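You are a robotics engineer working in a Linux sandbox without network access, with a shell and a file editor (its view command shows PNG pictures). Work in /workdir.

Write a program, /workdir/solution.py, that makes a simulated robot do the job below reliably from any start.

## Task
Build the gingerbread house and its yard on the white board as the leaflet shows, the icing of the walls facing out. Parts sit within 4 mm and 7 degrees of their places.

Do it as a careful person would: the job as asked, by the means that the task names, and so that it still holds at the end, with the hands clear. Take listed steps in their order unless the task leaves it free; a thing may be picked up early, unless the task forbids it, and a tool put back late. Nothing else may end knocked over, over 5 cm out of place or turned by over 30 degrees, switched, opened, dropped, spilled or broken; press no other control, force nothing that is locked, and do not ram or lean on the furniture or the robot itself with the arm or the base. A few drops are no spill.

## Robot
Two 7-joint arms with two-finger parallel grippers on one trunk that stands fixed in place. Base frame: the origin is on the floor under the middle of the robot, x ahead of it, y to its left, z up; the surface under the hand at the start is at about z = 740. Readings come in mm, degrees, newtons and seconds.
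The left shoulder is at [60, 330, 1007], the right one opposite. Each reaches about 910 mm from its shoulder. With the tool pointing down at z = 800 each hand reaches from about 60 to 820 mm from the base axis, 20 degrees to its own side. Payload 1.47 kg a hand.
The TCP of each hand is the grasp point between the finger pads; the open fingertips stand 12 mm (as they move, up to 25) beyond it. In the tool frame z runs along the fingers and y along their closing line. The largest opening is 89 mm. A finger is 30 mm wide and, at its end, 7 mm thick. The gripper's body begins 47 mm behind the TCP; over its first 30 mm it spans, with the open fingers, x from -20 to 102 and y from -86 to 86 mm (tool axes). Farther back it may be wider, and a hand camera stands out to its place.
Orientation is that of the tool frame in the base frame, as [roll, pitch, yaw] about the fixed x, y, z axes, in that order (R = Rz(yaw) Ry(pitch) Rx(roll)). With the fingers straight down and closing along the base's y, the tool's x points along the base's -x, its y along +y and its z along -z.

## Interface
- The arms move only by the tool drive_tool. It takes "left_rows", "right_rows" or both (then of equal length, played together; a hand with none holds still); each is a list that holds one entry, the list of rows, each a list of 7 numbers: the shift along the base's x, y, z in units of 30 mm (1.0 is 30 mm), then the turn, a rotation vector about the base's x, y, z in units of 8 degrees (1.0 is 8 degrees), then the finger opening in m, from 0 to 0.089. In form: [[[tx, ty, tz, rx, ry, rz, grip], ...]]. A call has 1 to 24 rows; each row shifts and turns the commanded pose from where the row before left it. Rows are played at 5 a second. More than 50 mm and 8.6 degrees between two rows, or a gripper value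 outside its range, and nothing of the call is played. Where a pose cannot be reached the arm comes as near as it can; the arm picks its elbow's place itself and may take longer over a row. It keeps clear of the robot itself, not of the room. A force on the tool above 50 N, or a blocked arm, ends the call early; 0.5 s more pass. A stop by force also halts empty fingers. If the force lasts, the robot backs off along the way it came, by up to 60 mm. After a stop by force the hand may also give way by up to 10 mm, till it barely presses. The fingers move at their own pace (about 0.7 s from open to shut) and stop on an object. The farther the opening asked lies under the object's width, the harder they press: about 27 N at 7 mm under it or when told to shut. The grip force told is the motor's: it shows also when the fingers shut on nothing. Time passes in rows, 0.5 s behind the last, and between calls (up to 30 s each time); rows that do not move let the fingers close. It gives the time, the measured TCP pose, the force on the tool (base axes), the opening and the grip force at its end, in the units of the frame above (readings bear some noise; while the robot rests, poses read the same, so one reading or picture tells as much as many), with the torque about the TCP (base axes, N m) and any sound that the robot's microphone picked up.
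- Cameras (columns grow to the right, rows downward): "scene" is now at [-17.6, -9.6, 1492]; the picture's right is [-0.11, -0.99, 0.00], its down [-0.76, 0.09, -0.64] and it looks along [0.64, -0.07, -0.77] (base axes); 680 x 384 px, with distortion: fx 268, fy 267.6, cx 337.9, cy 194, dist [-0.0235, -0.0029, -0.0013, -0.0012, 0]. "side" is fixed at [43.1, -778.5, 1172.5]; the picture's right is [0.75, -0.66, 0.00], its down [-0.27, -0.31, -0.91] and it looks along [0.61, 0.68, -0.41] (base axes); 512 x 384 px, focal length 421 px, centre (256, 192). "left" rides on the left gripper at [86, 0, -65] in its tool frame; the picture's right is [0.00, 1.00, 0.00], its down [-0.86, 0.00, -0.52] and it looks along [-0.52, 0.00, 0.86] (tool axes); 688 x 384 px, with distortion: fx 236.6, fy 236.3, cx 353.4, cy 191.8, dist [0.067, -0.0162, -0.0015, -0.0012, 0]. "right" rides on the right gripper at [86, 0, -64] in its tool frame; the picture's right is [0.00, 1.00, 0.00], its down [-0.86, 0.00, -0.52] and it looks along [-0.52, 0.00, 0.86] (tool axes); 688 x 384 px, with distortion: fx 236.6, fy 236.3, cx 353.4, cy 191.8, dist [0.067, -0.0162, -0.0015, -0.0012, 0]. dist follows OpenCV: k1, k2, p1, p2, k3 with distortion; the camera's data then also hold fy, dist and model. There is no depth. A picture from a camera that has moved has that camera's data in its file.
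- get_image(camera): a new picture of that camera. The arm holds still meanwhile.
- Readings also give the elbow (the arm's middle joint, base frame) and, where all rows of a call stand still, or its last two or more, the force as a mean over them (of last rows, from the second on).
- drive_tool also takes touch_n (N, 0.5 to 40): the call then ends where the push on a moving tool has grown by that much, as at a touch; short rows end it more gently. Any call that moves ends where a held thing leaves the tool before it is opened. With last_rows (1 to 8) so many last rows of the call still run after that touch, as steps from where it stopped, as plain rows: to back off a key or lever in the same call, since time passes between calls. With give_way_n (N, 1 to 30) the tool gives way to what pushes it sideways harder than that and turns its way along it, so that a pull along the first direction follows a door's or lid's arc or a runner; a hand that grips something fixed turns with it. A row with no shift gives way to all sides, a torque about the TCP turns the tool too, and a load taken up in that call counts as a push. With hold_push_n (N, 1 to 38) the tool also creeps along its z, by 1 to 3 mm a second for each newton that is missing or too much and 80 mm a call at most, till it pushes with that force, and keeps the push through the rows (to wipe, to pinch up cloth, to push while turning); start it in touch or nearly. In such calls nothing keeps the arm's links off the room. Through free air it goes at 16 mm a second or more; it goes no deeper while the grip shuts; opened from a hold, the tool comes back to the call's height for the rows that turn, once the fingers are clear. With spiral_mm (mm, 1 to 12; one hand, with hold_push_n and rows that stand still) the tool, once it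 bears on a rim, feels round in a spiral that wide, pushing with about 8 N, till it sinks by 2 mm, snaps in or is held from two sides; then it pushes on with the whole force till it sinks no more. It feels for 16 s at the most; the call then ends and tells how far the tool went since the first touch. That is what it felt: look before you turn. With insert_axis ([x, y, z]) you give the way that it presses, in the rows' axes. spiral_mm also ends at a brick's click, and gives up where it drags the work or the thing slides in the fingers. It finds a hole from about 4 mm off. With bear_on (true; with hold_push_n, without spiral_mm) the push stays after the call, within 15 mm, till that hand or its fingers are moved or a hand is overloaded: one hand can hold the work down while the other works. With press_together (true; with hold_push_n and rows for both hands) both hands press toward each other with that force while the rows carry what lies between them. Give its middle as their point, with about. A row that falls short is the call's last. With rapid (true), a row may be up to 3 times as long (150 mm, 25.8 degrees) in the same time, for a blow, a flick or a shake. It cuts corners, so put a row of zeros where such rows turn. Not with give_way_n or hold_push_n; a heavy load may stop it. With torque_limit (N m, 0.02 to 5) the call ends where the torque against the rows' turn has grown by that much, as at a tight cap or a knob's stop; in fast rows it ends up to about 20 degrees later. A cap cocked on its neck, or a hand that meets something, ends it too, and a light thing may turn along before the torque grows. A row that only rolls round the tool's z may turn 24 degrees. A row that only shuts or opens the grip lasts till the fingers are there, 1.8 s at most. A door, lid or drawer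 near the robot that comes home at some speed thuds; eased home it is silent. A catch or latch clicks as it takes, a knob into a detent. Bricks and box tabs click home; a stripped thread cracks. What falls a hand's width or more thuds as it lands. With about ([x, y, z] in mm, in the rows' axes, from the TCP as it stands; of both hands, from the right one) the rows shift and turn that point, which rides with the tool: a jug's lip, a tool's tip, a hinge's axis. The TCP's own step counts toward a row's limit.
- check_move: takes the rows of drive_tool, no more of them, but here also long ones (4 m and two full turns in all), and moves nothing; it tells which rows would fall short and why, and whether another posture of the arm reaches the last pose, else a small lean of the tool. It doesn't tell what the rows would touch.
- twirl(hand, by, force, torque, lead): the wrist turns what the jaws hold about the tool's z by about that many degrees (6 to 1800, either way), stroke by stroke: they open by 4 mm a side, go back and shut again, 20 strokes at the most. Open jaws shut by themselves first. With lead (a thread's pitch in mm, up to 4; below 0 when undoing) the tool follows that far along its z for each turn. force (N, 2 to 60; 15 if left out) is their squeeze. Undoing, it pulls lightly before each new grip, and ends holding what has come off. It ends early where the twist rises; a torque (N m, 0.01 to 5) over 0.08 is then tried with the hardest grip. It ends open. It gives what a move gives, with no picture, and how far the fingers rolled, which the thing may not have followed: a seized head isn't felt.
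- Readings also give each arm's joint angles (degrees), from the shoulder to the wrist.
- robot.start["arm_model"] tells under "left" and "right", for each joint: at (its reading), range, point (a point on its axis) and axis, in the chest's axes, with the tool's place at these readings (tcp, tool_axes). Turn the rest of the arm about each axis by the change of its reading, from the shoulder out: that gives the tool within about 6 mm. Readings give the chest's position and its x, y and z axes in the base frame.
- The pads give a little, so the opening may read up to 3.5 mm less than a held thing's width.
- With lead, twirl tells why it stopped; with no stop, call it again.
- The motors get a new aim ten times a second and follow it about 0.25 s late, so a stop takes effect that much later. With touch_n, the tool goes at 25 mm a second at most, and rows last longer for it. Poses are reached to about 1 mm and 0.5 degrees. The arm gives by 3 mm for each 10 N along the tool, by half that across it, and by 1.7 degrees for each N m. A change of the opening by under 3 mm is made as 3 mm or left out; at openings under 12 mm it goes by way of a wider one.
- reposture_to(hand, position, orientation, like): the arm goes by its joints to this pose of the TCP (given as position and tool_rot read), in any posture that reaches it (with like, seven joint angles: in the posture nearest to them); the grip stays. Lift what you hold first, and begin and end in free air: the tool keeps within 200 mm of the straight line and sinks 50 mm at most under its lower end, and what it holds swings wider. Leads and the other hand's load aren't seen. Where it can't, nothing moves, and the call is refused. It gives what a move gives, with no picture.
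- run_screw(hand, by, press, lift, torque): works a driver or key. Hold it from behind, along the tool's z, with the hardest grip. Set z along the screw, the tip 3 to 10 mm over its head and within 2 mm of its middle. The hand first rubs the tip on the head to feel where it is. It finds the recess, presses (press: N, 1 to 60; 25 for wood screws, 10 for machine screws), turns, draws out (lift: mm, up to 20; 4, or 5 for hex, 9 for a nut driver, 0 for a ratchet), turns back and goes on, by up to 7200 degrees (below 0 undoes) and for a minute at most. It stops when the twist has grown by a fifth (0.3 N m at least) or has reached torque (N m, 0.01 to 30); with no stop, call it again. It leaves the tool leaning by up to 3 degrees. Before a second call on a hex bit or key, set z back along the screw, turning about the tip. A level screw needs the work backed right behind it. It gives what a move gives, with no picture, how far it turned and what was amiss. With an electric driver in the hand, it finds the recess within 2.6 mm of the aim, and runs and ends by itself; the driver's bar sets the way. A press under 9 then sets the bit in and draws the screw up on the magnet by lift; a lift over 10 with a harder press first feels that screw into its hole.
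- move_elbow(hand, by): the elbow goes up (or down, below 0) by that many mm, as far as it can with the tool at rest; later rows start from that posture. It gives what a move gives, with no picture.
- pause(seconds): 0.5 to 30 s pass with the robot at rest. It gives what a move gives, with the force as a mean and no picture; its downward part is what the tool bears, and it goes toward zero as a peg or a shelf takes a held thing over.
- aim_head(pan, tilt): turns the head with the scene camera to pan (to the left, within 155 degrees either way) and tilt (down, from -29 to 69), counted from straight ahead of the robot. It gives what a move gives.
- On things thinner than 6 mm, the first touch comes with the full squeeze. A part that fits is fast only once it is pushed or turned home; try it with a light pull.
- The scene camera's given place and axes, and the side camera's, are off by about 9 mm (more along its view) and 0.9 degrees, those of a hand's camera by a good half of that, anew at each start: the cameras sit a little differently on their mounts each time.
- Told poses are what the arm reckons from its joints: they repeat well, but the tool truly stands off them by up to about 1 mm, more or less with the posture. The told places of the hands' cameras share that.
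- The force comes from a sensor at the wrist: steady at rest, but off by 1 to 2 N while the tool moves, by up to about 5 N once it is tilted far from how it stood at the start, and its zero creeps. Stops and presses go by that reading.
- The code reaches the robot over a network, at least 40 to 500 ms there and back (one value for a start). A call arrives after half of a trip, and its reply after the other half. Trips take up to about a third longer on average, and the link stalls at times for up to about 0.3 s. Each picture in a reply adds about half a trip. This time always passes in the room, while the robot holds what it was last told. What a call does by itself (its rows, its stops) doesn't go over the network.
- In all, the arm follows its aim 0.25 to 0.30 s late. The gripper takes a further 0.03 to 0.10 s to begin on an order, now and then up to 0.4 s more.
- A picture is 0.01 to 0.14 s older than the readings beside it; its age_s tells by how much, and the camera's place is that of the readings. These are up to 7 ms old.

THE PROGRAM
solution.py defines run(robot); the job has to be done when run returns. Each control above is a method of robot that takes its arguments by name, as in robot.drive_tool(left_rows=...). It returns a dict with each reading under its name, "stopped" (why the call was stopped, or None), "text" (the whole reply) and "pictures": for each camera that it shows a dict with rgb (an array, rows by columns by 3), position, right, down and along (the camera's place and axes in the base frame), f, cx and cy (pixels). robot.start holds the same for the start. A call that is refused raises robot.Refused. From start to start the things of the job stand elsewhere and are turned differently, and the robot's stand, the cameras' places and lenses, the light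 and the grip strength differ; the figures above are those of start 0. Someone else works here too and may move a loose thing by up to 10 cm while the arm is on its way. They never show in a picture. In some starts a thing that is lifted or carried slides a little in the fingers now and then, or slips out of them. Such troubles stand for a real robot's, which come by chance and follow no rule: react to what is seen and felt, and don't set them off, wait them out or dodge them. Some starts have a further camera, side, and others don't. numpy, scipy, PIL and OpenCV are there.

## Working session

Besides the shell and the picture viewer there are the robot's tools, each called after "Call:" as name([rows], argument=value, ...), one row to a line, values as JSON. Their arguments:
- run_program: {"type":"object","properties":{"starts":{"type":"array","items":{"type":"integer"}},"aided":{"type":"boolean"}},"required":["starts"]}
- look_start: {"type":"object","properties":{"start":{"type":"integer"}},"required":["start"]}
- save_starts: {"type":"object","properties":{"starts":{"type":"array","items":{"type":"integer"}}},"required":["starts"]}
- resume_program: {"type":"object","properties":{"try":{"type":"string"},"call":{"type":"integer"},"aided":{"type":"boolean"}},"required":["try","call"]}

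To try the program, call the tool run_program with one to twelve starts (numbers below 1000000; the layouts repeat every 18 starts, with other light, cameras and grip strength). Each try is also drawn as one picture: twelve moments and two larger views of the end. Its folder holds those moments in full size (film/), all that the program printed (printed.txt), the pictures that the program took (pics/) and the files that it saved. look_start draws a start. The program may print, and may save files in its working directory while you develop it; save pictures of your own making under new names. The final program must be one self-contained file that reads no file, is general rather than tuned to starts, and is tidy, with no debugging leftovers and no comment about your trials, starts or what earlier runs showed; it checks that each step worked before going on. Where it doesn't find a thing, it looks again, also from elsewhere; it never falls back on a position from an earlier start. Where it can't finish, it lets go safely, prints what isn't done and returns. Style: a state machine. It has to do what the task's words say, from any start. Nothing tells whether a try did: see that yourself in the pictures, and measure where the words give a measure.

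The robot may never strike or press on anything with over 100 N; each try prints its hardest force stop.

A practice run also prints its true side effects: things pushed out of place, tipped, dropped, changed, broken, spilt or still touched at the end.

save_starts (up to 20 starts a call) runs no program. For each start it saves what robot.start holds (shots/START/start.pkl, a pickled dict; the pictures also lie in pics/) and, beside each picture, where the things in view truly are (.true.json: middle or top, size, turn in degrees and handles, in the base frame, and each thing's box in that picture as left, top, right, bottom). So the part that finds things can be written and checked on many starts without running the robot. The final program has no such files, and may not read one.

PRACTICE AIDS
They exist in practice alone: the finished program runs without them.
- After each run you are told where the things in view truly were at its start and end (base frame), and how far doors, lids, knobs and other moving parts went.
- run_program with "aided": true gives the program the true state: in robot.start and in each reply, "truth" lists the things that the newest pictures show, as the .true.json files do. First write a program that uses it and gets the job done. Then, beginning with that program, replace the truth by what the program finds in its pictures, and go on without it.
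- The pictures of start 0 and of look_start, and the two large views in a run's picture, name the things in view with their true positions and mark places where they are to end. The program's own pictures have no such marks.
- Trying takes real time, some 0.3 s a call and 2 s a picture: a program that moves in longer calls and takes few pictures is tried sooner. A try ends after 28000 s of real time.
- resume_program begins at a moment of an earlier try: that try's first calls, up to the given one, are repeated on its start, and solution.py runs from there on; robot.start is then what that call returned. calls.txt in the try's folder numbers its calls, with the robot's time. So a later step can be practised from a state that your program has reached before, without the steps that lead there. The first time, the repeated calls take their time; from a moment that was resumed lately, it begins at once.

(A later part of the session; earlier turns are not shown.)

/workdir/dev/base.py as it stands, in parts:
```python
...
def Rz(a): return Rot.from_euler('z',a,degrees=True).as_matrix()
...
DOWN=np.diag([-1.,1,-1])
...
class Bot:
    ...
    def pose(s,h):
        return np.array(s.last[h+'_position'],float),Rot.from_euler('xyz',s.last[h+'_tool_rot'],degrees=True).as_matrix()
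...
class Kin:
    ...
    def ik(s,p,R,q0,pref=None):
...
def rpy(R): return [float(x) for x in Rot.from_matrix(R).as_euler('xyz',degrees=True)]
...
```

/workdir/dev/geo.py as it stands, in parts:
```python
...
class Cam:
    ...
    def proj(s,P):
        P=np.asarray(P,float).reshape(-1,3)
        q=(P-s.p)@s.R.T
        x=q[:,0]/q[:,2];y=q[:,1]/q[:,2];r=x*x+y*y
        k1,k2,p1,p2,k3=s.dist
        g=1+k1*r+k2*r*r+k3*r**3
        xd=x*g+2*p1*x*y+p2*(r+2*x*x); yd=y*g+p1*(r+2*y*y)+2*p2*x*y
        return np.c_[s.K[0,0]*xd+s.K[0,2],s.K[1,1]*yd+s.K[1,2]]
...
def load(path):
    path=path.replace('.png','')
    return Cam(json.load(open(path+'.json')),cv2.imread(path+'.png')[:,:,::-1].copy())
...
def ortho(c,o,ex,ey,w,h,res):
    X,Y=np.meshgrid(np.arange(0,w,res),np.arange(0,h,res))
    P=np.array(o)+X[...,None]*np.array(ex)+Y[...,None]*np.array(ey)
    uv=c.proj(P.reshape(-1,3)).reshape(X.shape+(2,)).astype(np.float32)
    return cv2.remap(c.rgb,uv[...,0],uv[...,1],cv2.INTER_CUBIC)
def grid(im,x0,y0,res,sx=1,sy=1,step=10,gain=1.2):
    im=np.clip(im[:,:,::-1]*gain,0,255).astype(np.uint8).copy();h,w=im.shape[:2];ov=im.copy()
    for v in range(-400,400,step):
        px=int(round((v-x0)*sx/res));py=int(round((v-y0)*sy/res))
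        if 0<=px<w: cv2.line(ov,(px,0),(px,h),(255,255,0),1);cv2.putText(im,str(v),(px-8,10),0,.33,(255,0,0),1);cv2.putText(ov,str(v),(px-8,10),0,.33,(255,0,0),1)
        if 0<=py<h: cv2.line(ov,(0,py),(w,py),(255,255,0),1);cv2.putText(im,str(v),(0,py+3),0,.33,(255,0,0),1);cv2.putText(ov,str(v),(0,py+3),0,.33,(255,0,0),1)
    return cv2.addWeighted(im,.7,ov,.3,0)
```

View /workdir/pics/t.png

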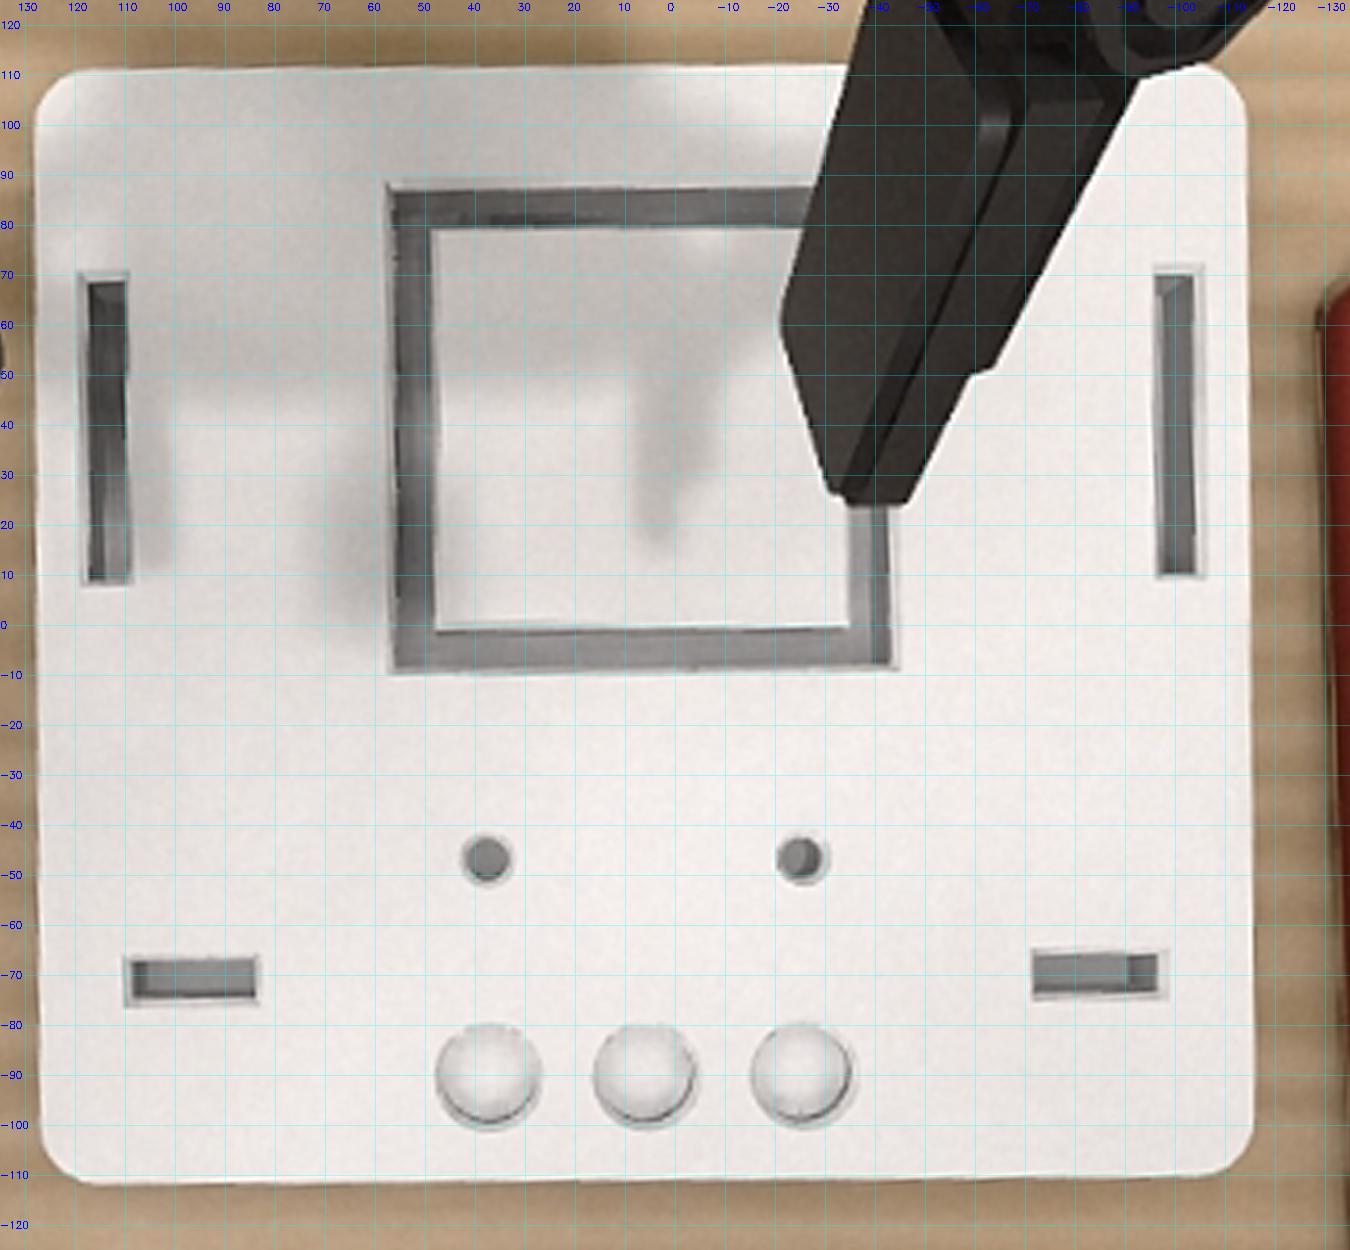

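```bash
cd /workdir/dev; cat > cal0.py <<'EOF'
# throw-away: bundle adjustment of mounts + board geometry
from geo import *
from scipy.optimize import least_squares
from scipy.ndimage import map_coordinates, gaussian_filter1d
import copy,glob,sys
def corr(c,m):
    d=copy.copy(c); d.p=c.p+m[:3]@c.R; d.R=cv2.Rodrigues(np.radians(m[3:6]))[0]@c.R; return d
names=dict(hx=113,hy=123,gx=40,gox=48.7,goy=50.7,gix=40.3,giy=42.3,fx=40,fy=108,fl=30.7,fw=4.2,tx=-72,ty=92,tl=12.7,tw=4.2,cx=-48,cy=32,cr=4.3)
def segs(g):
    S=[] # p0,p1,kind ; dark is on the left of direction
    def rect(cx,cy,a,b,sg,kind,cut=1.5):
        P=[(cx+a,cy-b),(cx+a,cy+b),(cx-a,cy+b),(cx-a,cy-b)][::sg]
        for i in range(4): S.append((np.array(P[i]),np.array(P[(i+1)%4]),kind,cut))
    rect(0,0,g['hx'],g['hy'],-1,'out',14)
    rect(g['gx'],0,g['gox'],g['goy'],1,'slot');rect(g['gx'],0,g['gix'],g['giy'],-1,'slot')
    for s in(1,-1):
        rect(g['fx'],s*g['fy'],g['fl'],g['fw'],1,'slot');rect(g['tx'],s*g['ty'],g['tw'],g['tl'],1,'slot')
        a=np.linspace(0,2*np.pi,9);P=np.c_[g['cx']+g['cr']/np.cos(np.pi/8)*np.cos(a),s*g['cy']+g['cr']/np.cos(np.pi/8)*np.sin(a)]
        for i in range(8): S.append((P[i],P[i+1],'slot',0))
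    return S
G0=dict(names);NS=[max(1,int((np.linalg.norm(b-a)-2*c)/4)) for a,b,k,c in segs(G0)]
def samples(g):
    P=[];T=[];K=[]
    for (a,b,k,c),n in zip(segs(g),NS):
        L=np.linalg.norm(b-a);t=(b-a)/L
        for s in (np.arange(n)+.5)/n: P.append(a+t*(c+s*(L-2*c)));T.append(t);K.append(k=='out')
    return np.array(P),np.array(T),np.array(K)
def world(P,z,b):
    th=np.radians(b[3]);R=np.array([[np.cos(th),-np.sin(th)],[np.sin(th),np.cos(th)]])
    return np.c_[P@R.T+b[:2],b[2]+z+np.zeros(len(P))]
CH=1.2
def pts(g,b,c,S=None):
    P,T,K=S or samples(g);N=np.c_[-T[:,1],T[:,0]]
    W=world(P,0,b);n=world(P+N,0,b)-W;v=c.p-W
    side=(v*n).sum(1)
    z=np.where(K,np.where(side>0,-18,0),np.where(side+v[:,2]>0,-CH,0))
    P2=P-N*np.where(~K&(z==0),CH,0)[:,None]
    return world(P2,z,b),world(P2+T*.5,z,b),world(P2+N*.5,z,b),K
def find(c,g,b,rng):
    W,Wt,Wn,K=pts(g,b,c);u=c.proj(W);t=c.proj(Wt)-u;t/=np.linalg.norm(t,axis=1,keepdims=True);n=np.c_[-t[:,1],t[:,0]]
    n*=np.sign(((c.proj(Wn)-u)*n).sum(1))[:,None]
    s=np.arange(-rng-3,rng+3.01,.25);Q=u[:,None]+n[:,None]*s[None,:,None]
    B=c.rgb[:,:,2].astype(float)
    pr=np.mean([map_coordinates(B,[Q[...,1]+k*t[:,1:],Q[...,0]+k*t[:,:1]],order=1,cval=np.nan) for k in(-1,0,1)],0)
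    d=-gaussian_filter1d(pr,2,axis=1,order=1)*4;d=np.nan_to_num(d[:,12:-12]);i=d.argmax(1);ii=np.clip(i,1,d.shape[1]-2);r=np.arange(len(i))
    off=s[12:-12][i]+.25*np.clip(.5*(d[r,ii-1]-d[r,ii+1])/(d[r,ii-1]-2*d[r,ii]+d[r,ii+1]-1e-9),-1,1)
    ok=(d[r,i]>8)&(i==ii)&(np.nanmin(pr,1)>50)&np.isfinite(pr).all(1)&((W-c.p)@c.R[2]>20)
    return u+n*off[:,None],n,ok
if __name__=='__main__':
    P='../runs/005_start8/pics/'
    V=[(0,load(P+n+'_left')) for n in '006 009 011 013 016 018 020'.split()]+[(1,load(P+n+'_right')) for n in '026 028 030 033 035 037 040'.split()]
    keys=list(names);x=np.r_[568,-29,758,-2,np.zeros(12),[names[k] for k in keys],np.zeros(42)];x0=x.copy()
    def un(x): return x[:4],[x[4:10],x[10:16]],dict(zip(keys,x[16:16+len(keys)])),x[16+len(keys):].reshape(-1,3)
    def cam(i,x):
        b,M,g,e=un(x);d=corr(V[i][1],M[V[i][0]]);d.p=d.p+e[i];return d
    for rng in (14,8,4,2,2):
        b,M,g,e=un(x);F=[find(cam(i,x),g,b,rng) for i in range(len(V))]
        def res(x):
            b,M,g,e=un(x);S=samples(g);r=[]
            for i,(q,n,ok) in enumerate(F):
                c=cam(i,x);r.append(((c.proj(pts(g,b,c,S)[0])-q)*n).sum(1)[ok])
            return np.r_[np.concatenate(r),(x-x0)[16:16+len(keys)]*(10 if rng>4 else .05),e.ravel()*(10 if rng>4 else .5)]
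        o=least_squares(res,x,loss='soft_l1',f_scale=rng/6,max_nfev=8);x=o.x
        print(rng,np.median(np.abs(o.fun)).round(3),len(o.fun))
    np.set_printoptions(suppress=True,precision=2)
    b,M,g,e=un(x);print(b,M,{k:round(float(v),2) for k,v in g.items()},e.T);np.save('m8.npy',M)
EOF
time python3 cal0.py 2>&1 | grep -v Warn
```

```text
  ok=(d[r,i]>8)&(i==ii)&(np.nanmin(pr,1)>50)&np.isfinite(pr).all(1)&((W-c.p)@c.R[2]>20)
14 0.205 5232
8 0.143 5646
4 0.12 5746
2 0.114 5772
2 0.113 5764
[567.85 -28.85 754.82  -2.16] [array([ 3.92,  1.34,  1.4 , -0.57,  0.34,  0.07]), array([-0.77,  2.31, 14.09,  0.03,  0.08, -0.18])] {'hx': 106.41, 'hy': 115.77, 'gx': 37.61, 'gox': 46.06, 'goy': 47.45, 'gix': 38.43, 'giy': 39.86, 'fx': 37.64, 'fy': 102.4, 'fl': 28.79, 'fw': 3.75, 'tx': -67.62, 'ty': 86.45, 'tl': 11.74, 'tw': 3.73, 'cx': -45.05, 'cy': 30.09, 'cr': 3.9} [[-1.19 -0.82 -0.5  -1.01 -0.25 -0.96 -0.72  1.27  1.05  0.21  0.71  0.61
   0.78  0.85]
 [-0.   -0.67 -0.44  0.21  0.42  0.54  0.03  0.67  0.32  0.41 -0.08 -0.18
  -0.75 -0.89]
 [-0.85  0.22 -1.08  0.45  0.65 -0.94  0.69 -0.97  0.61 -1.21  0.8   0.74
  -0.75  0.31]]
real	0m11.820s
user	0m13.950s
sys	0m0.319s
```

```bash
cd /workdir/dev; sed -i 's/(x-x0)\[16:16+len(keys)\]\*(10 if rng>4 else .05),e.ravel()\*(10 if rng>4 else .5)\]/(x-x0)[16:16+len(keys)]*(10 if rng>4 else .05),e.ravel()*(10 if rng>4 else .5),(g["hx"]-113)*100,(g["hy"]-123)*100]/; s/max_nfev=8/max_nfev=15/' cal0.py;  python3 cal0.py 2>&1 | grep -v Warn
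```

```text
  ok=(d[r,i]>8)&(i==ii)&(np.nanmin(pr,1)>50)&np.isfinite(pr).all(1)&((W-c.p)@c.R[2]>20)
14 0.195 5234
8 0.146 5650
4 0.124 5749
2 0.119 5775
2 0.118 5766
[567.78 -28.88 757.24  -2.15] [array([  4.14,   2.39, -13.9 ,  -0.57,   0.33,   0.07]), array([-0.83,  3.51, -0.53,  0.02,  0.08, -0.18])] {'hx': 113.01, 'hy': 122.99, 'gx': 39.94, 'gox': 48.91, 'goy': 50.39, 'gix': 40.81, 'giy': 42.34, 'fx': 39.98, 'fy': 108.75, 'fl': 30.57, 'fw': 3.98, 'tx': -71.8, 'ty': 91.81, 'tl': 12.47, 'tw': 3.96, 'cx': -47.83, 'cy': 31.96, 'cr': 4.14} [[-1.28 -0.97 -0.44 -0.65 -0.47 -1.01 -0.78  1.24  0.91  0.41  1.1   0.39
   0.87  0.8 ]
 [-0.26 -0.55 -0.47  0.18  0.23  0.73  0.37  0.35  0.4   0.39 -0.14 -0.19
  -0.52 -0.54]
 [ 0.11 -0.33 -0.12 -0.1   0.05  0.12  0.15  0.07 -0.04 -0.2   0.2   0.06
   0.26 -0.27]]
```

```bash
cd /workdir/dev; sed -i 's/d.R=cv2.Rodrigues(np.radians(m\[3:6\]))\[0\]@c.R; return d/d.R=cv2.Rodrigues(np.radians(m[3:6]))[0]@c.R; d.K=c.K.copy(); d.K[[0,1],[0,1]]*=1+m[6]\/100; return d/; s/np.zeros(12)/np.zeros(14)/; s/\[x\[4:10\],x\[10:16\]\]/[x[4:11],x[11:18]]/; s/x\[16:16+/x[18:18+/; s/x\[16+len/x[18+len/; s/\[16:16+len/[18:18+len/' cal0.py;  python3 cal0.py 2>&1 | grep -v Warn; cat ../runs/005_start8/pics/006_left.json; echo;  sed -n 4,10p ../runs/005_start8/printed.txt
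```

```text
  ok=(d[r,i]>8)&(i==ii)&(np.nanmin(pr,1)>50)&np.isfinite(pr).all(1)&((W-c.p)@c.R[2]>20)
14 0.233 5234
8 0.143 5654
4 0.123 5750
2 0.118 5776
2 0.116 5769
[567.77 -28.88 757.3   -2.15] [array([  4.16,   2.17, -15.16,  -0.5 ,   0.34,   0.07,   0.59]), array([-0.83,  3.3 , -1.68,  0.1 ,  0.07, -0.18,  0.57])] {'hx': 113.0, 'hy': 123.0, 'gx': 39.93, 'gox': 48.91, 'goy': 50.38, 'gix': 40.81, 'giy': 42.32, 'fx': 39.98, 'fy': 108.76, 'fl': 30.57, 'fw': 3.99, 'tx': -71.8, 'ty': 91.81, 'tl': 12.48, 'tw': 3.96, 'cx': -47.82, 'cy': 31.94, 'cr': 4.14} [[-1.29 -1.   -0.42 -0.63 -0.5  -1.02 -0.79  1.22  0.88  0.45  1.12  0.36
   0.87  0.79]
 [-0.27 -0.54 -0.47  0.18  0.21  0.76  0.41  0.33  0.41  0.39 -0.15 -0.21
  -0.52 -0.51]
 [ 0.16 -0.39 -0.06 -0.12 -0.01  0.17  0.12  0.11 -0.09 -0.13  0.2   0.01
   0.28 -0.29]]
{"position": [568.9, -148.4, 951.4], "right": [-1.0, -0.0009, 0.0008], "down": [-0.0004, 0.8536, 0.521], "along": [-0.001, 0.521, -0.8536], "f": 236.6, "cx": 353.4, "cy": 191.8, "fy": 236.3, "dist": [0.067, -0.0162, -0.0015, -0.0012, 0], "model": "radial", "age_s": 0.015}
left go [568.  -61.9 889.9] err [ 0.3 -0.8 -0.3] [ 0.2 -0.   0. ] F [-0.2, -0.3, 0.1] op 88.9 J [23.4, 40.0, 21.0, 75.4, -14.7, 67.4, -44.4]
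left go [567.1 -28.1 865.6] err [-0.2  0.9  0.6] [-0.2 -0.4  0.2] F [-0.2, 0.0, 0.2] op 88.9 J [22.5, 28.3, 14.1, 99.8, -7.2, 42.5, -5.6]
left go [600.9 -29.  889.9] err [-0.7 -0.9 -1.3] [ 0.3  0.2 -0. ] F [0.0, -0.3, 0.2] op 88.9 J [30.8, 40.2, 4.4, 72.7, -3.3, 67.6, 35.4]
left go [548.  -29.  863.7] err [1.3 0.9 0.4] [-0.2 -0.2  0. ] F [0.2, -0.1, 0.2] op 88.9 J [41.8, 23.2, -3.1, 109.5, -20.8, 33.1, 55.3]
left go [567.1 -29.9 865.6] err [ 0.  -0.5 -0.2] [-0.1  0.1 -0.2] F [0.1, 0.1, 0.2] op 88.9 J [44.1, 34.2, -7.2, 87.4, -6.9, 57.5, 86.6]
left go [568.    3.9 889.9] err [-0.6  0.3  0.6] [-0.   0.   0.2] F [0.1, -0.1, -0.3] op 88.9 J [42.4, 30.0, -12.1, 89.5, 6.9, 61.1, 118.6]
left go [568.  -49.  863.7] err [ 0.2 -0.8  0.4] [ 0.2 -0.  -0.4] F [-0.3, 0.1, -0.1] op 88.9 J [49.9, 53.3, -15.0, 55.2, -3.6, 85.5, 129.8]
```

```bash
cd /workdir/dev; cat > t1.py <<'EOF'
from cal0 import *
M=np.load('m8.npy');P='../runs/005_start8/pics/'
def view(n,x0,x1,z0,z1,res,dy=0,gain=1.5,step=10):
    left='left' in n
    c=corr(load(P+n),M[0 if left else 1])
    o=np.array([450,(-20 if left else 20)+dy,960.])
    im=ortho(c,o+[x0,0,z1],[1,0,0],[0,0,-1],x1-x0,z1-z0,res)
    return grid(im,x0,z1,res,1,-1,gain=gain,step=step)
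if __name__=='__main__':
    a=view('086_right',-60,60,-110,10,1/6,-3.5,2);b=view('145_right',-66,66,-45,-10,120/720*1.1,-38,2);c=view('149_right',-60,60,-45,-10,1/6,-62,2);d=view('149_right',-60,60,-45,5,1/6,0,2)
    r=np.vstack([b[:,:720],c[:,:720],d[:,:720]]);r=np.vstack([r,np.zeros((a.shape[0]-r.shape[0],720,3),np.uint8)])
    cv2.imwrite('../pics/a.png',np.hstack([a[:,:720],r]))
    ims=[view(n,-35,35,-75,5,1/6.5,dy,1.3,5) for n,dy in(('178_left',3.5),('206_left',3.5),('234_left',3.5),('261_left',0),('288_left',12),('292_left',15))]
    cv2.imwrite('../pics/b.png',np.vstack([np.hstack(ims[:3]),np.hstack(ims[3:])]))
    ims=[view(n,-100,100,-35,190,1/2.4,0,1.5) for n in('050_right','053_right','056_right','063_right')]+[view(n,-80,120,-35,190,1/2.4,0,1.5) for n in('067_right','069_right')]
    cv2.imwrite('../pics/c.png',np.vstack([np.hstack(ims[:3]),np.hstack(ims[3:])]))
EOF
python3 t1.py
```

```text
(no output)
```

View /workdir/pics/a.png

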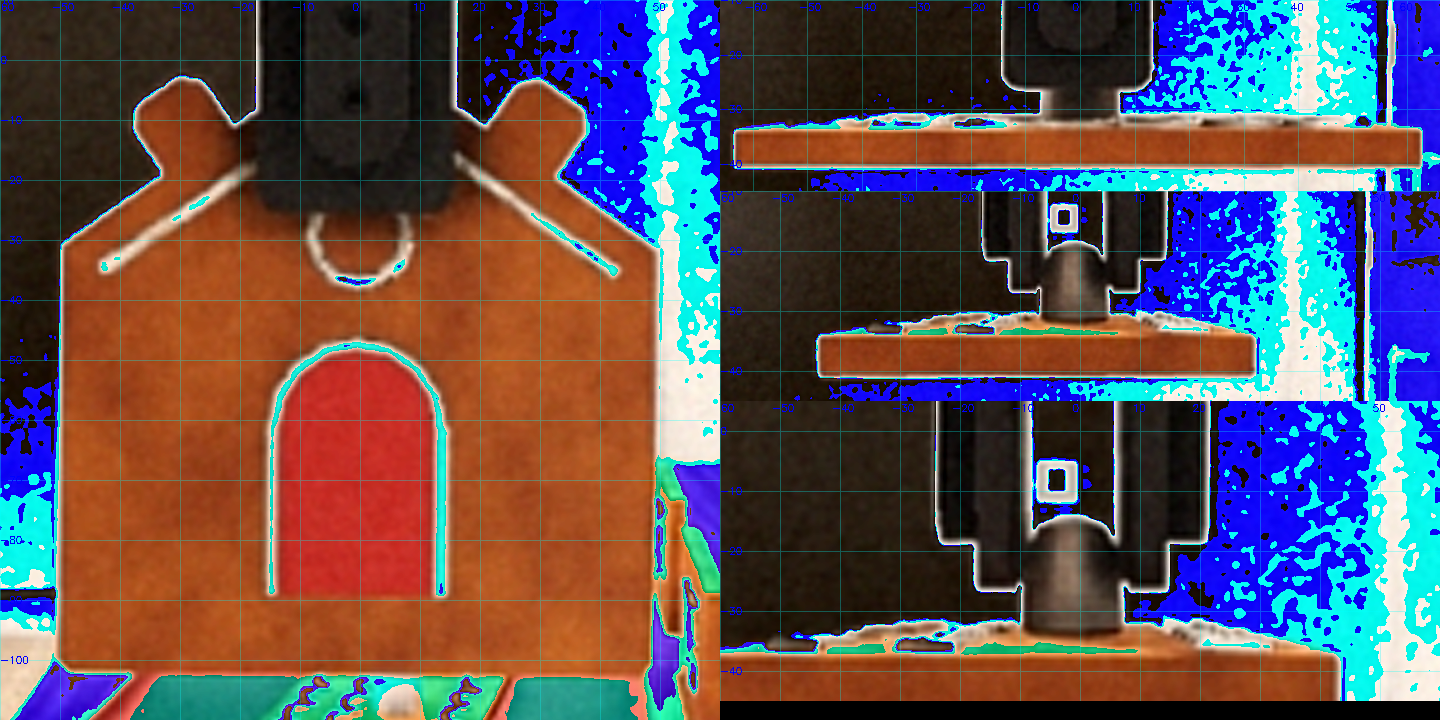

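View /workdir/pics/b.png

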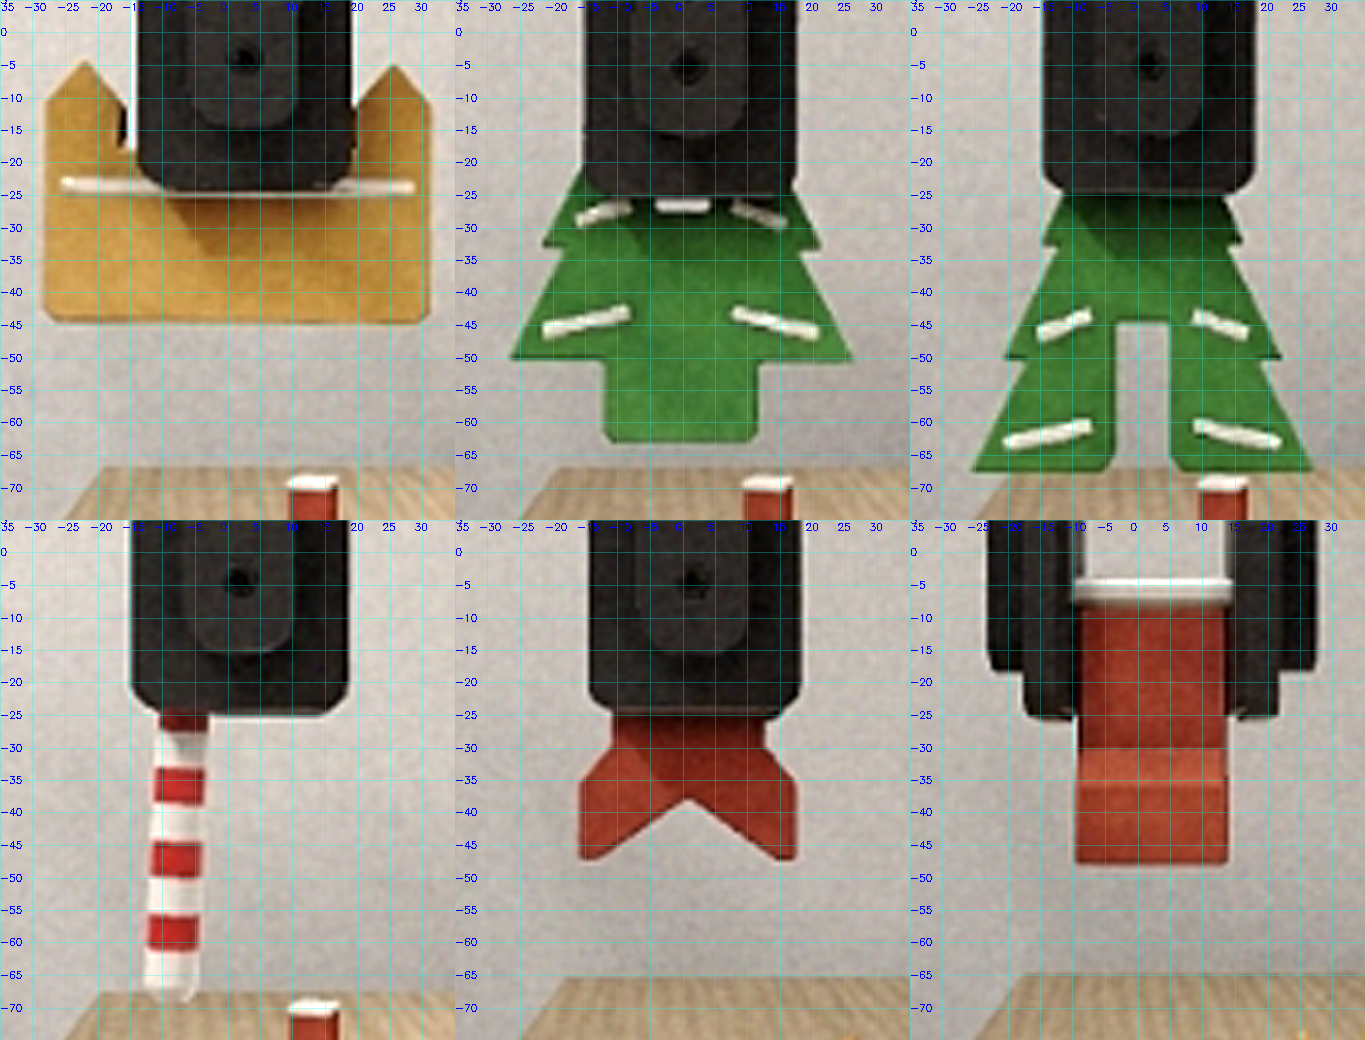

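View /workdir/pics/c.png

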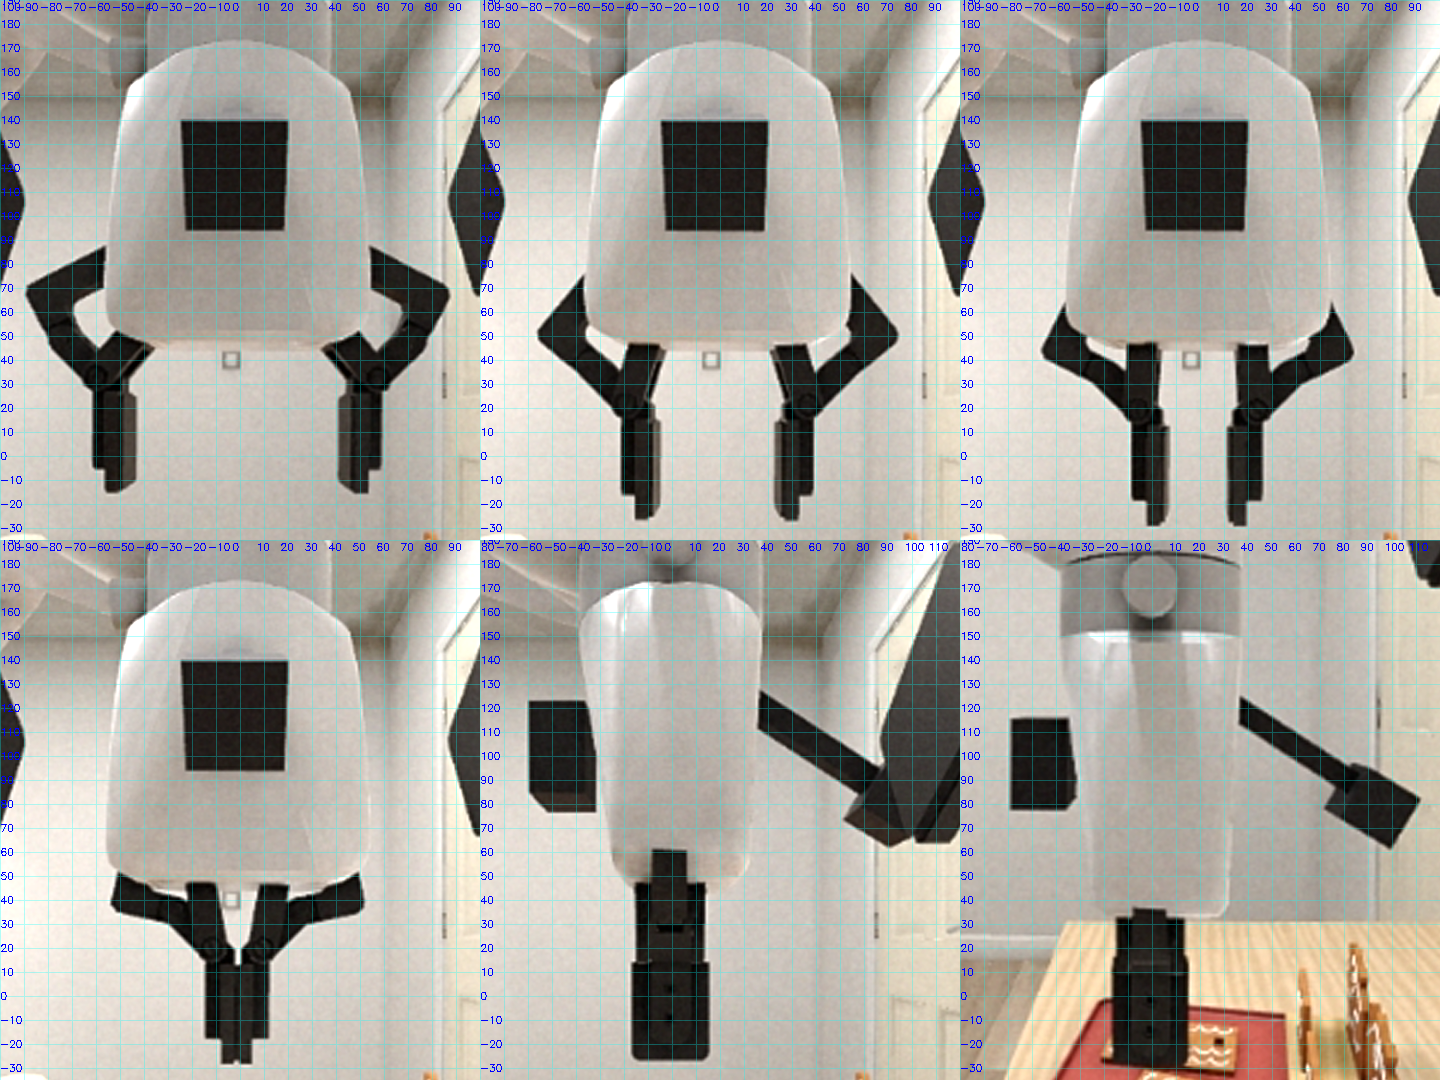

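```bash
cd /workdir/dev; cat > base2.py <<'EOF'
LOG=[]
def log(*a): LOG.append(' '.join(str(x) for x in a)); open('log.txt','w').write('\n'.join(LOG))
class Bot2(Bot):
    def __init__(s,robot):
        Bot.__init__(s,robot); s.K={h:Kin(robot.start,h) for h in('left','right')}; s.cmd={h:s.pose(h) for h in('left','right')}
    def go(s,h,p=None,R=None,grip=None,step=35,turn=8,hold=0,**kw):
        p0,R0=s.cmd[h]
        p=p0 if p is None else np.array(p,float); R=R0 if R is None else R
        if grip is not None: s.grip[h]=grip/1000
        d=p-p0; rv=Rot.from_matrix(R@R0.T).as_rotvec(degrees=True)
        n=int(max(1,np.ceil(np.linalg.norm(d)/step),np.ceil(np.linalg.norm(rv)/turn)))
        rows=[list(d/n/30)+list(rv/n/8)+[s.grip[h]]]*n+[[0]*6+[s.grip[h]]]*hold
        rows=[[float(x) for x in r] for r in rows]
        s.cmd[h]=(p,R)
        for i in range(0,len(rows),24):
            s.last=s.r.drive_tool(**{h+'_rows':[rows[i:i+24]]},**kw)
            if s.last['stopped']: log('STOP',s.last['stopped'],s.last['text'][-300:].replace('\n','|')); s.cmd[h]=s.pose(h); break
        p1,R1=s.pose(h)
        log(s.last['time'],h,'go',p.round(1),'err',(p1-p).round(1),Rot.from_matrix(R1@R.T).as_rotvec(degrees=True).round(1),'F',s.last[h+'_ft_force'],'op',s.last[h+'_opening'],s.last[h+'_gripper_force'])
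        return s.last
    def rep(s,h,p,R):
        q,e=s.K[h].ik(np.array(p,float),R,[0,0,0,90,0,80,0])
        s.last=s.r.reposture_to(hand=h,position=[float(x) for x in p],orientation=rpy(R),like=[float(x) for x in q]); s.cmd[h]=s.pose(h)
EOF
cat > ex2.py <<'EOF'
def run(robot):
    np.set_printoptions(suppress=True,precision=1)
    b=Bot2(robot)
    b.rep('right',[400,-380,1020],Rz(180)@DOWN); b.rep('left',[400,380,1020],Rz(180)@DOWN)
    b.go('left',[500,100,900])
    rng=np.random.default_rng(0)
    for i in range(4): b.go('left')
    for sc in (20,3,1,.4):
        for i in range(5): b.go('left',b.cmd['left'][0]+rng.normal(size=3)*sc)
    log('slow')
    for i in range(4): b.go('left',b.cmd['left'][0]+[0,0,-10],step=3,touch_n=5)
    log('hold')
    for i in range(4): b.go('left',b.cmd['left'][0]+rng.normal(size=3)*10,hold=4)
    log(robot.check_move(left_rows=[[[10,0,0,0,0,0,.05],[5,0,0,0,0,0,.05]]]))
    def board():
        t=robot.get_image(camera='scene')['truth']; return [x for x in t if x['name']=='snow board']
    B=board();log(B);c=np.array(B[0]['centre'])
    R=Rz(90)@DOWN
    b.go('left',[c[0]-25,c[1],820],R,grip=0,hold=3)
    b.go('left',[c[0]-25,c[1],775],step=3,touch_n=3)
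    for F in (8,15,25):
        b.go('left',hold=3,hold_push_n=F); b.cmd['left']=b.pose('left')
        b.go('left',b.cmd['left'][0]+[-30,0,0],step=4,hold_push_n=F); log(b.last['text'][-400:]); b.cmd['left']=b.pose('left')
        log(F,board())
    b.go('left',b.cmd['left'][0]+[0,0,100]);b.go('left',[400,380,1020],Rz(180)@DOWN)
    log(board())
EOF
cat base.py base2.py ex2.py > ../solution.py
```

```text
(no output)
```

Call:
run_program(starts=[3], aided=true)

```text
start 3: the program ran to its end; ended at 69 s after 51 calls; force stops 0; side effects: none; picture: runs/006_start3/film.png
truly, at the start (base frame, mm): snow board middle [703.0, 2.0, 749.0], turned -92.0 degrees; window gable middle [788.0, 410.0, 802.0], turned -97.0 degrees; door gable middle [772.0, 287.0, 802.0], turned -97.0 degrees; gingerbread wall middle [740.0, 416.0, 783.0], turned -97.0 degrees; gingerbread roof middle [643.0, 455.0, 758.0], turned 88.0 degrees; tree lower half middle [715.0, -245.0, 781.0], turned -90.0 degrees; tree upper half middle [760.0, -245.0, 783.0], turned -90.0 degrees; biscuit fence middle [670.0, -245.0, 769.0], turned -90.0 degrees; candy cane middle [746.0, -177.0, 782.0], turned 0.0 degrees; gingerbread wall middle [724.0, 293.0, 783.0], turned -97.0 degrees; gingerbread roof middle [632.0, 315.0, 758.0], turned -84.0 degrees; tree lower half middle [715.0, -325.0, 781.0], turned -90.0 degrees; tree upper half middle [760.0, -325.0, 783.0], turned -90.0 degrees; biscuit fence middle [670.0, -325.0, 769.0], turned -90.0 degrees; candy cane middle [746.0, -393.0, 782.0], turned 0.0 degrees; biscuit chimney middle [733.0, -520.0, 762.0], turned 53.0 degrees
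truly, at the end (base frame, mm): snow board middle [703.0, 2.0, 749.0], turned -92.0 degrees; window gable middle [788.0, 410.0, 802.0], turned -97.0 degrees; door gable middle [772.0, 287.0, 802.0], turned -97.0 degrees; gingerbread wall middle [740.0, 416.0, 783.0], turned -97.0 degrees; gingerbread roof middle [643.0, 455.0, 758.0], turned 88.0 degrees; tree lower half middle [715.0, -245.0, 781.0], turned -90.0 degrees; tree upper half middle [760.0, -245.0, 783.0], turned -90.0 degrees; biscuit fence middle [670.0, -245.0, 769.0], turned -90.0 degrees; candy cane middle [746.0, -177.0, 782.0], turned 0.0 degrees; gingerbread wall middle [724.0, 293.0, 783.0], turned -97.0 degrees; gingerbread roof middle [632.0, 315.0, 758.0], turned -84.0 degrees; tree lower half middle [715.0, -325.0, 781.0], turned -90.0 degrees; tree upper half middle [760.0, -325.0, 783.0], turned -90.0 degrees; biscuit fence middle [670.0, -325.0, 769.0], turned -90.0 degrees; candy cane middle [746.0, -393.0, 782.0], turned 0.0 degrees; biscuit chimney middle [733.0, -520.0, 762.0], turned 53.0 degrees
```

```bash
cd /workdir/runs; d=$(ls -d 0* | tail -1); ls $d; sed 's/  */ /g' $d/log.txt | cut -c1-420
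```

```text
calls.txt
film
film.png
log.txt
pics
printed.txt
solution.py
10.6 left go [500. 100. 900.] err [-0.2 0.5 0. ] [-0.1 -0. -0.1] F [0.0, 0.3, 0.1] op 88.8 0.0
12.3 left go [500. 100. 900.] err [-0.2 -0.3 0.1] [ 0. 0. -0.1] F [-0.3, 0.0, 0.3] op 88.8 0.1
13.1 left go [500. 100. 900.] err [-0.1 -0.2 0. ] [-0.1 -0. -0.1] F [-0.3, 0.0, -0.1] op 88.8 0.0
14.0 left go [500. 100. 900.] err [-0.1 -0.2 0.1] [-0.1 -0. -0.1] F [-0.1, 0.2, -0.1] op 88.8 0.0
14.8 left go [500. 100. 900.] err [-0.1 -0.2 0.1] [-0.1 -0. -0.1] F [-0.2, 0.2, 0.0] op 88.8 0.1
15.7 left go [502.5 97.4 912.8] err [-0.5 0. -0. ] [-0.1 -0. -0.1] F [-0.3, 0.4, -0.2] op 88.8 0.1
16.5 left go [504.6 86.6 920. ] err [0.2 0.4 0.3] [ 0. 0. -0.1] F [0.0, -0.3, 0.1] op 88.8 0.1
17.6 left go [530.7 105.6 906. ] err [ 0.4 0.6 -0.3] [-0.1 0.1 -0.1] F [-0.2, -0.3, -0.2] op 88.8 0.1
18.6 left go [505.4 93.1 906.8] err [-0.4 -0.1 -0.7] [ 0. 0. -0.1] F [0.4, 0.0, 0.0] op 88.8 0.1
19.6 left go [458.9 88.7 881.9] err [-0.7 -0. -0.7] [ 0. -0.1 -0.1] F [0.3, -0.2, 0.0] op 88.8 0.0
20.5 left go [456.7 87.1 880.9] err [-0.7 0.6 0.1] [ 0. 0. -0.1] F [0.0, 0.2, 0.3] op 88.8 0.1
21.3 left go [457.9 90.2 880.5] err [ 0.1 0.7 -0.3] [-0.1 -0. -0.1] F [0.1, -0.1, 0.4] op 88.8 0.1
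22.2 left go [462. 88.2 881.6] err [-0.3 -0. 0.2] [ 0. 0. -0.1] F [0.3, 0.1, -0.1] op 88.8 0.1
23.1 left go [464.7 88.5 879.4] err [-0.2 -0.4 -0.2] [-0.1 -0. -0.1] F [0.0, 0.0, 0.0] op 88.8 0.0
23.9 left go [462. 87.2 880. ] err [-0.5 0.2 0.4] [ 0. 0. -0.1] F [-0.1, 0.3, 0.0] op 88.8 0.2
24.8 left go [461. 86.9 879.9] err [-0.4 0.5 0. ] [-0.1 -0. -0.1] F [-0.2, 0.3, -0.1] op 88.8 0.2
25.6 left go [461.5 87.2 880.2] err [-0.8 0.2 -0.2] [-0.1 -0. -0.1] F [-0.1, 0.1, 0.1] op 88.8 0.0
26.5 left go [460.8 87. 881. ] err [-0.1 0.3 0.3] [-0.1 -0. -0.1] F [-0.3, 0.3, -0.3] op 88.8 0.1
27.3 left go [462.3 85.8 882.5] err [-0. -0.2 -0. ] [ 0. 0. -0.1] F [0.0, 0.3, -0.2] op 88.8 0.1
28.2 left go [463.7 86.6 882.8] err [-0.4 0. -0.3] [-0.1 -0. -0.1] F [-0.1, 0.1, -0.4] op 88.8 0.1
29.0 left go [463.6 87.1 883.6] err [-0.5 -0.4 0. ] [-0.1 -0. -0.1] F [-0.4, 0.5, 0.0] op 88.8 0.0
29.9 left go [464.3 87.7 883.7] err [-0.1 -0.1 -0.1] [ 0. 0. -0.1] F [-0.1, 0.2, -0.1] op 88.8 0.0
30.7 left go [463.8 87.7 884. ] err [-0.4 -0.3 -0.3] [-0.1 -0. -0.1] F [-0.2, 0.2, 0.1] op 88.8 0.0
31.6 left go [463.3 87.8 884.1] err [-0.1 -0.3 0.7] [-0.1 -0. -0.1] F [0.2, 0.2, -0.5] op 88.8 0.1
32.4 left go [463.6 87.3 883.9] err [-0.4 0.3 -0.2] [ 0. 0. -0.1] F [-0.1, 0.0, 0.1] op 88.8 0.1
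slow
33.9 left go [463.6 87.3 873.9] err [-0.4 -0. 0.3] [ 0. 0. -0.1] F [-0.1, 0.2, -0.2] op 88.8 0.1
35.3 left go [463.6 87.3 863.9] err [-0.5 -0.3 0. ] [ 0. 0. -0.1] F [-0.1, 0.0, 0.0] op 88.8 0.1
36.8 left go [463.6 87.3 853.9] err [-0.5 -0.1 0.3] [ 0. 0. -0.1] F [-0.1, 0.0, 0.0] op 88.8 0.0
38.2 left go [463.6 87.3 843.9] err [-0.5 -0.1 0. ] [ 0. 0. -0.1] F [-0.1, 0.1, -0.2] op 88.8 0.2
hold
39.9 left go [459.2 75.6 861.3] err [-0.7 -0. -0.2] [-0.1 -0. -0.1] F [-0.1, 0.1, 0.2] op 88.8 0.1
41.5 left go [454.2 78.9 858.7] err [-0.3 0.1 0.2] [-0.1 -0. -0.1] F [-0.5, 0.1, -0.1] op 88.8 0.1
43.2 left go [470.1 92.1 865. ] err [-0.7 0.5 0.1] [ 0. 0. -0.1] F [-0.3, 0.2, -0.1] op 88.8 0.0
44.9 left go [448. 92.7 871.9] err [-0.5 0. -0.6] [-0.1 -0. -0.1] F [0.0, 0.0, 0.1] op 88.8 0.0
{'stopped': None, 'text': 'left hand would fall short: row 1, 2 (row 1: the arm is stretched; short by 13.0 mm and 0.0 degrees; no clear posture reaches the last pose from here)', 'left hand would fall short': 'row 1, 2 (row 1: the arm is stretched; short by 13.0 mm and 0.0 degrees; no clear posture reaches the last pose from here)', 'truth': [{'name': 'snow board', 'centre': [703.0, 2.0, 749.0], 'size': [246.0, 226.
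[{'name': 'snow board', 'centre': [703.0, 2.0, 749.0], 'size': [246.0, 226.0, 18.0], 'yaw': -92.0, 'tilt': 0, 'foot_top_z': [740.0, 758.0]}]
48.8 left go [678. 2. 820.] err [-0.4 -0.4 0.2] [ 0.2 -0.2 -0.2] F [0.0, 0.3, -0.2] op 0.0 20.2
STOP stopped in row 15 (left hand): the force on the tool changed by as much as was asked; the commanded pose now lies on the row's line, as far along as the tool got 0, -250.0]|chest position: [0.2, -0.1, 1006.9]|chest axes: [[1.0, 0.0, 0.0], [0.0, 1.0, 0.0], [0.0, 0.0, 1.0]]|head pan, tilt: [0.9, 46.6]|stopped in row 15 (left hand): the force on the tool changed by as much as was asked; the commanded pose now lies 
52.4 left go [678. 2. 775.] err [-0.4 -0.6 7.2] [ 0.2 -0.1 -0.2] F [-0.5, 0.0, 1.2] op 0.0 19.8
53.8 left go [677.6 1.4 782.2] err [ 0.9 -0.4 -0.1] [-0.1 -0.1 -0. ] F [-3.7, 2.1, 8.3] op 0.0 19.2
56.1 left go [648.5 1. 782.1] err [ 4.5 1.1 -0.1] [-0.2 -0.7 0.1] F [4.8, 0.2, 7.7] op 0.0 19.4
 [0.1, 0.1, 0.3]
right_wrist_torque: [-0.01, 0.01, 0.0]
right_opening: 88.8
right_gripper_force: 0.1
right_joint angles: [-8.4, -26.4, 0.2, 133.4, -0.2, 72.8, -8.2]
right_elbow: [-21.9, -318.0, 1292.9]
left joints allow a turn about the tool's z of: [140.0, -250.0]
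chest position: [0.1, -0.1, 1006.9]
chest axes: [[1.0, 0.0, 0.0001], [0.0, 1.0, 0.0], [-0.0001, 0.0, 1.0]]
head pan, tilt: [0.9, 46.6]
8 [{'name': 'snow board', 'centre': [703.0, 2.0, 749.0], 'size': [246.0, 226.0, 18.0], 'yaw': -92.0, 'tilt': 0, 'foot_top_z': [740.0, 758.0]}]
57.7 left go [653. 2.1 782. ] err [0. 0. 0.] [0. 0. 0.] F [1.0, 3.7, 14.8] op 0.0 20.4
60.0 left go [623. 2.1 782. ] err [5. 0. 0.2] [-0. -0.8 0. ] F [8.8, 0.8, 14.7] op 0.0 20.4
-0.2, 0.1, 0.0]
right_wrist_torque: [-0.02, -0.03, 0.0]
right_opening: 88.8
right_gripper_force: 0.1
right_joint angles: [-8.4, -26.4, 0.2, 133.4, -0.2, 72.8, -8.2]
right_elbow: [-21.9, -318.0, 1292.9]
left joints allow a turn about the tool's z of: [140.0, -250.0]
chest position: [0.1, -0.1, 1006.9]
chest axes: [[1.0, 0.0, 0.0001], [0.0, 1.0, 0.0], [-0.0001, 0.0, 1.0]]
head pan, tilt: [0.9, 46.6]
15 [{'name': 'snow board', 'centre': [703.0, 2.0, 749.0], 'size': [246.0, 226.0, 18.0], 'yaw': -92.0, 'tilt': 0, 'foot_top_z': [740.0, 758.0]}]
61.6 left go [628. 2.1 782.2] err [-0.3 0. -0.1] [0. 0. 0.] F [3.9, 4.3, 25.3] op 0.0 20.0
63.8 left go [597.7 2.1 782.1] err [ 6.2 -0.1 0. ] [-0.1 -0.9 0.2] F [14.1, 1.6, 25.1] op 0.0 19.9
 [0.2, 0.2, 0.1]
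right_wrist_torque: [-0.03, 0.03, 0.0]
right_opening: 88.8
right_gripper_force: 0.0
right_joint angles: [-8.4, -26.4, 0.2, 133.4, -0.2, 72.8, -8.2]
right_elbow: [-21.9, -318.0, 1292.9]
left joints allow a turn about the tool's z of: [150.0, -260.0]
chest position: [0.0, -0.1, 1006.9]
chest axes: [[1.0, 0.0, 0.0002], [0.0, 1.0, 0.0], [-0.0002, 0.0, 1.0]]
head pan, tilt: [0.9, 46.6]
25 [{'name': 'snow board', 'centre': [703.0, 2.0, 749.0], 'size': [246.0, 226.0, 18.0], 'yaw': -92.0, 'tilt': 0, 'foot_top_z': [740.0, 758.0]}]
65.4 left go [603.9 2. 882.1] err [-17.4 -0.7 -23.3] [ 0.1 2.6 -0.3] F [0.0, 0.0, 0.3] op 0.0 20.3
68.7 left go [ 400. 380. 1020.] err [-18. -0.4 -23.9] [-2.7 0.1 -0.1] F [0.4, -0.2, -0.1] op 0.0 20.2
[{'name': 'snow board', 'centre': [703.0, 2.0, 749.0], 'size': [246.0, 226.0, 18.0], 'yaw': -92.0, 'tilt': 0, 'foot_top_z': [740.0, 758.0]}]
```

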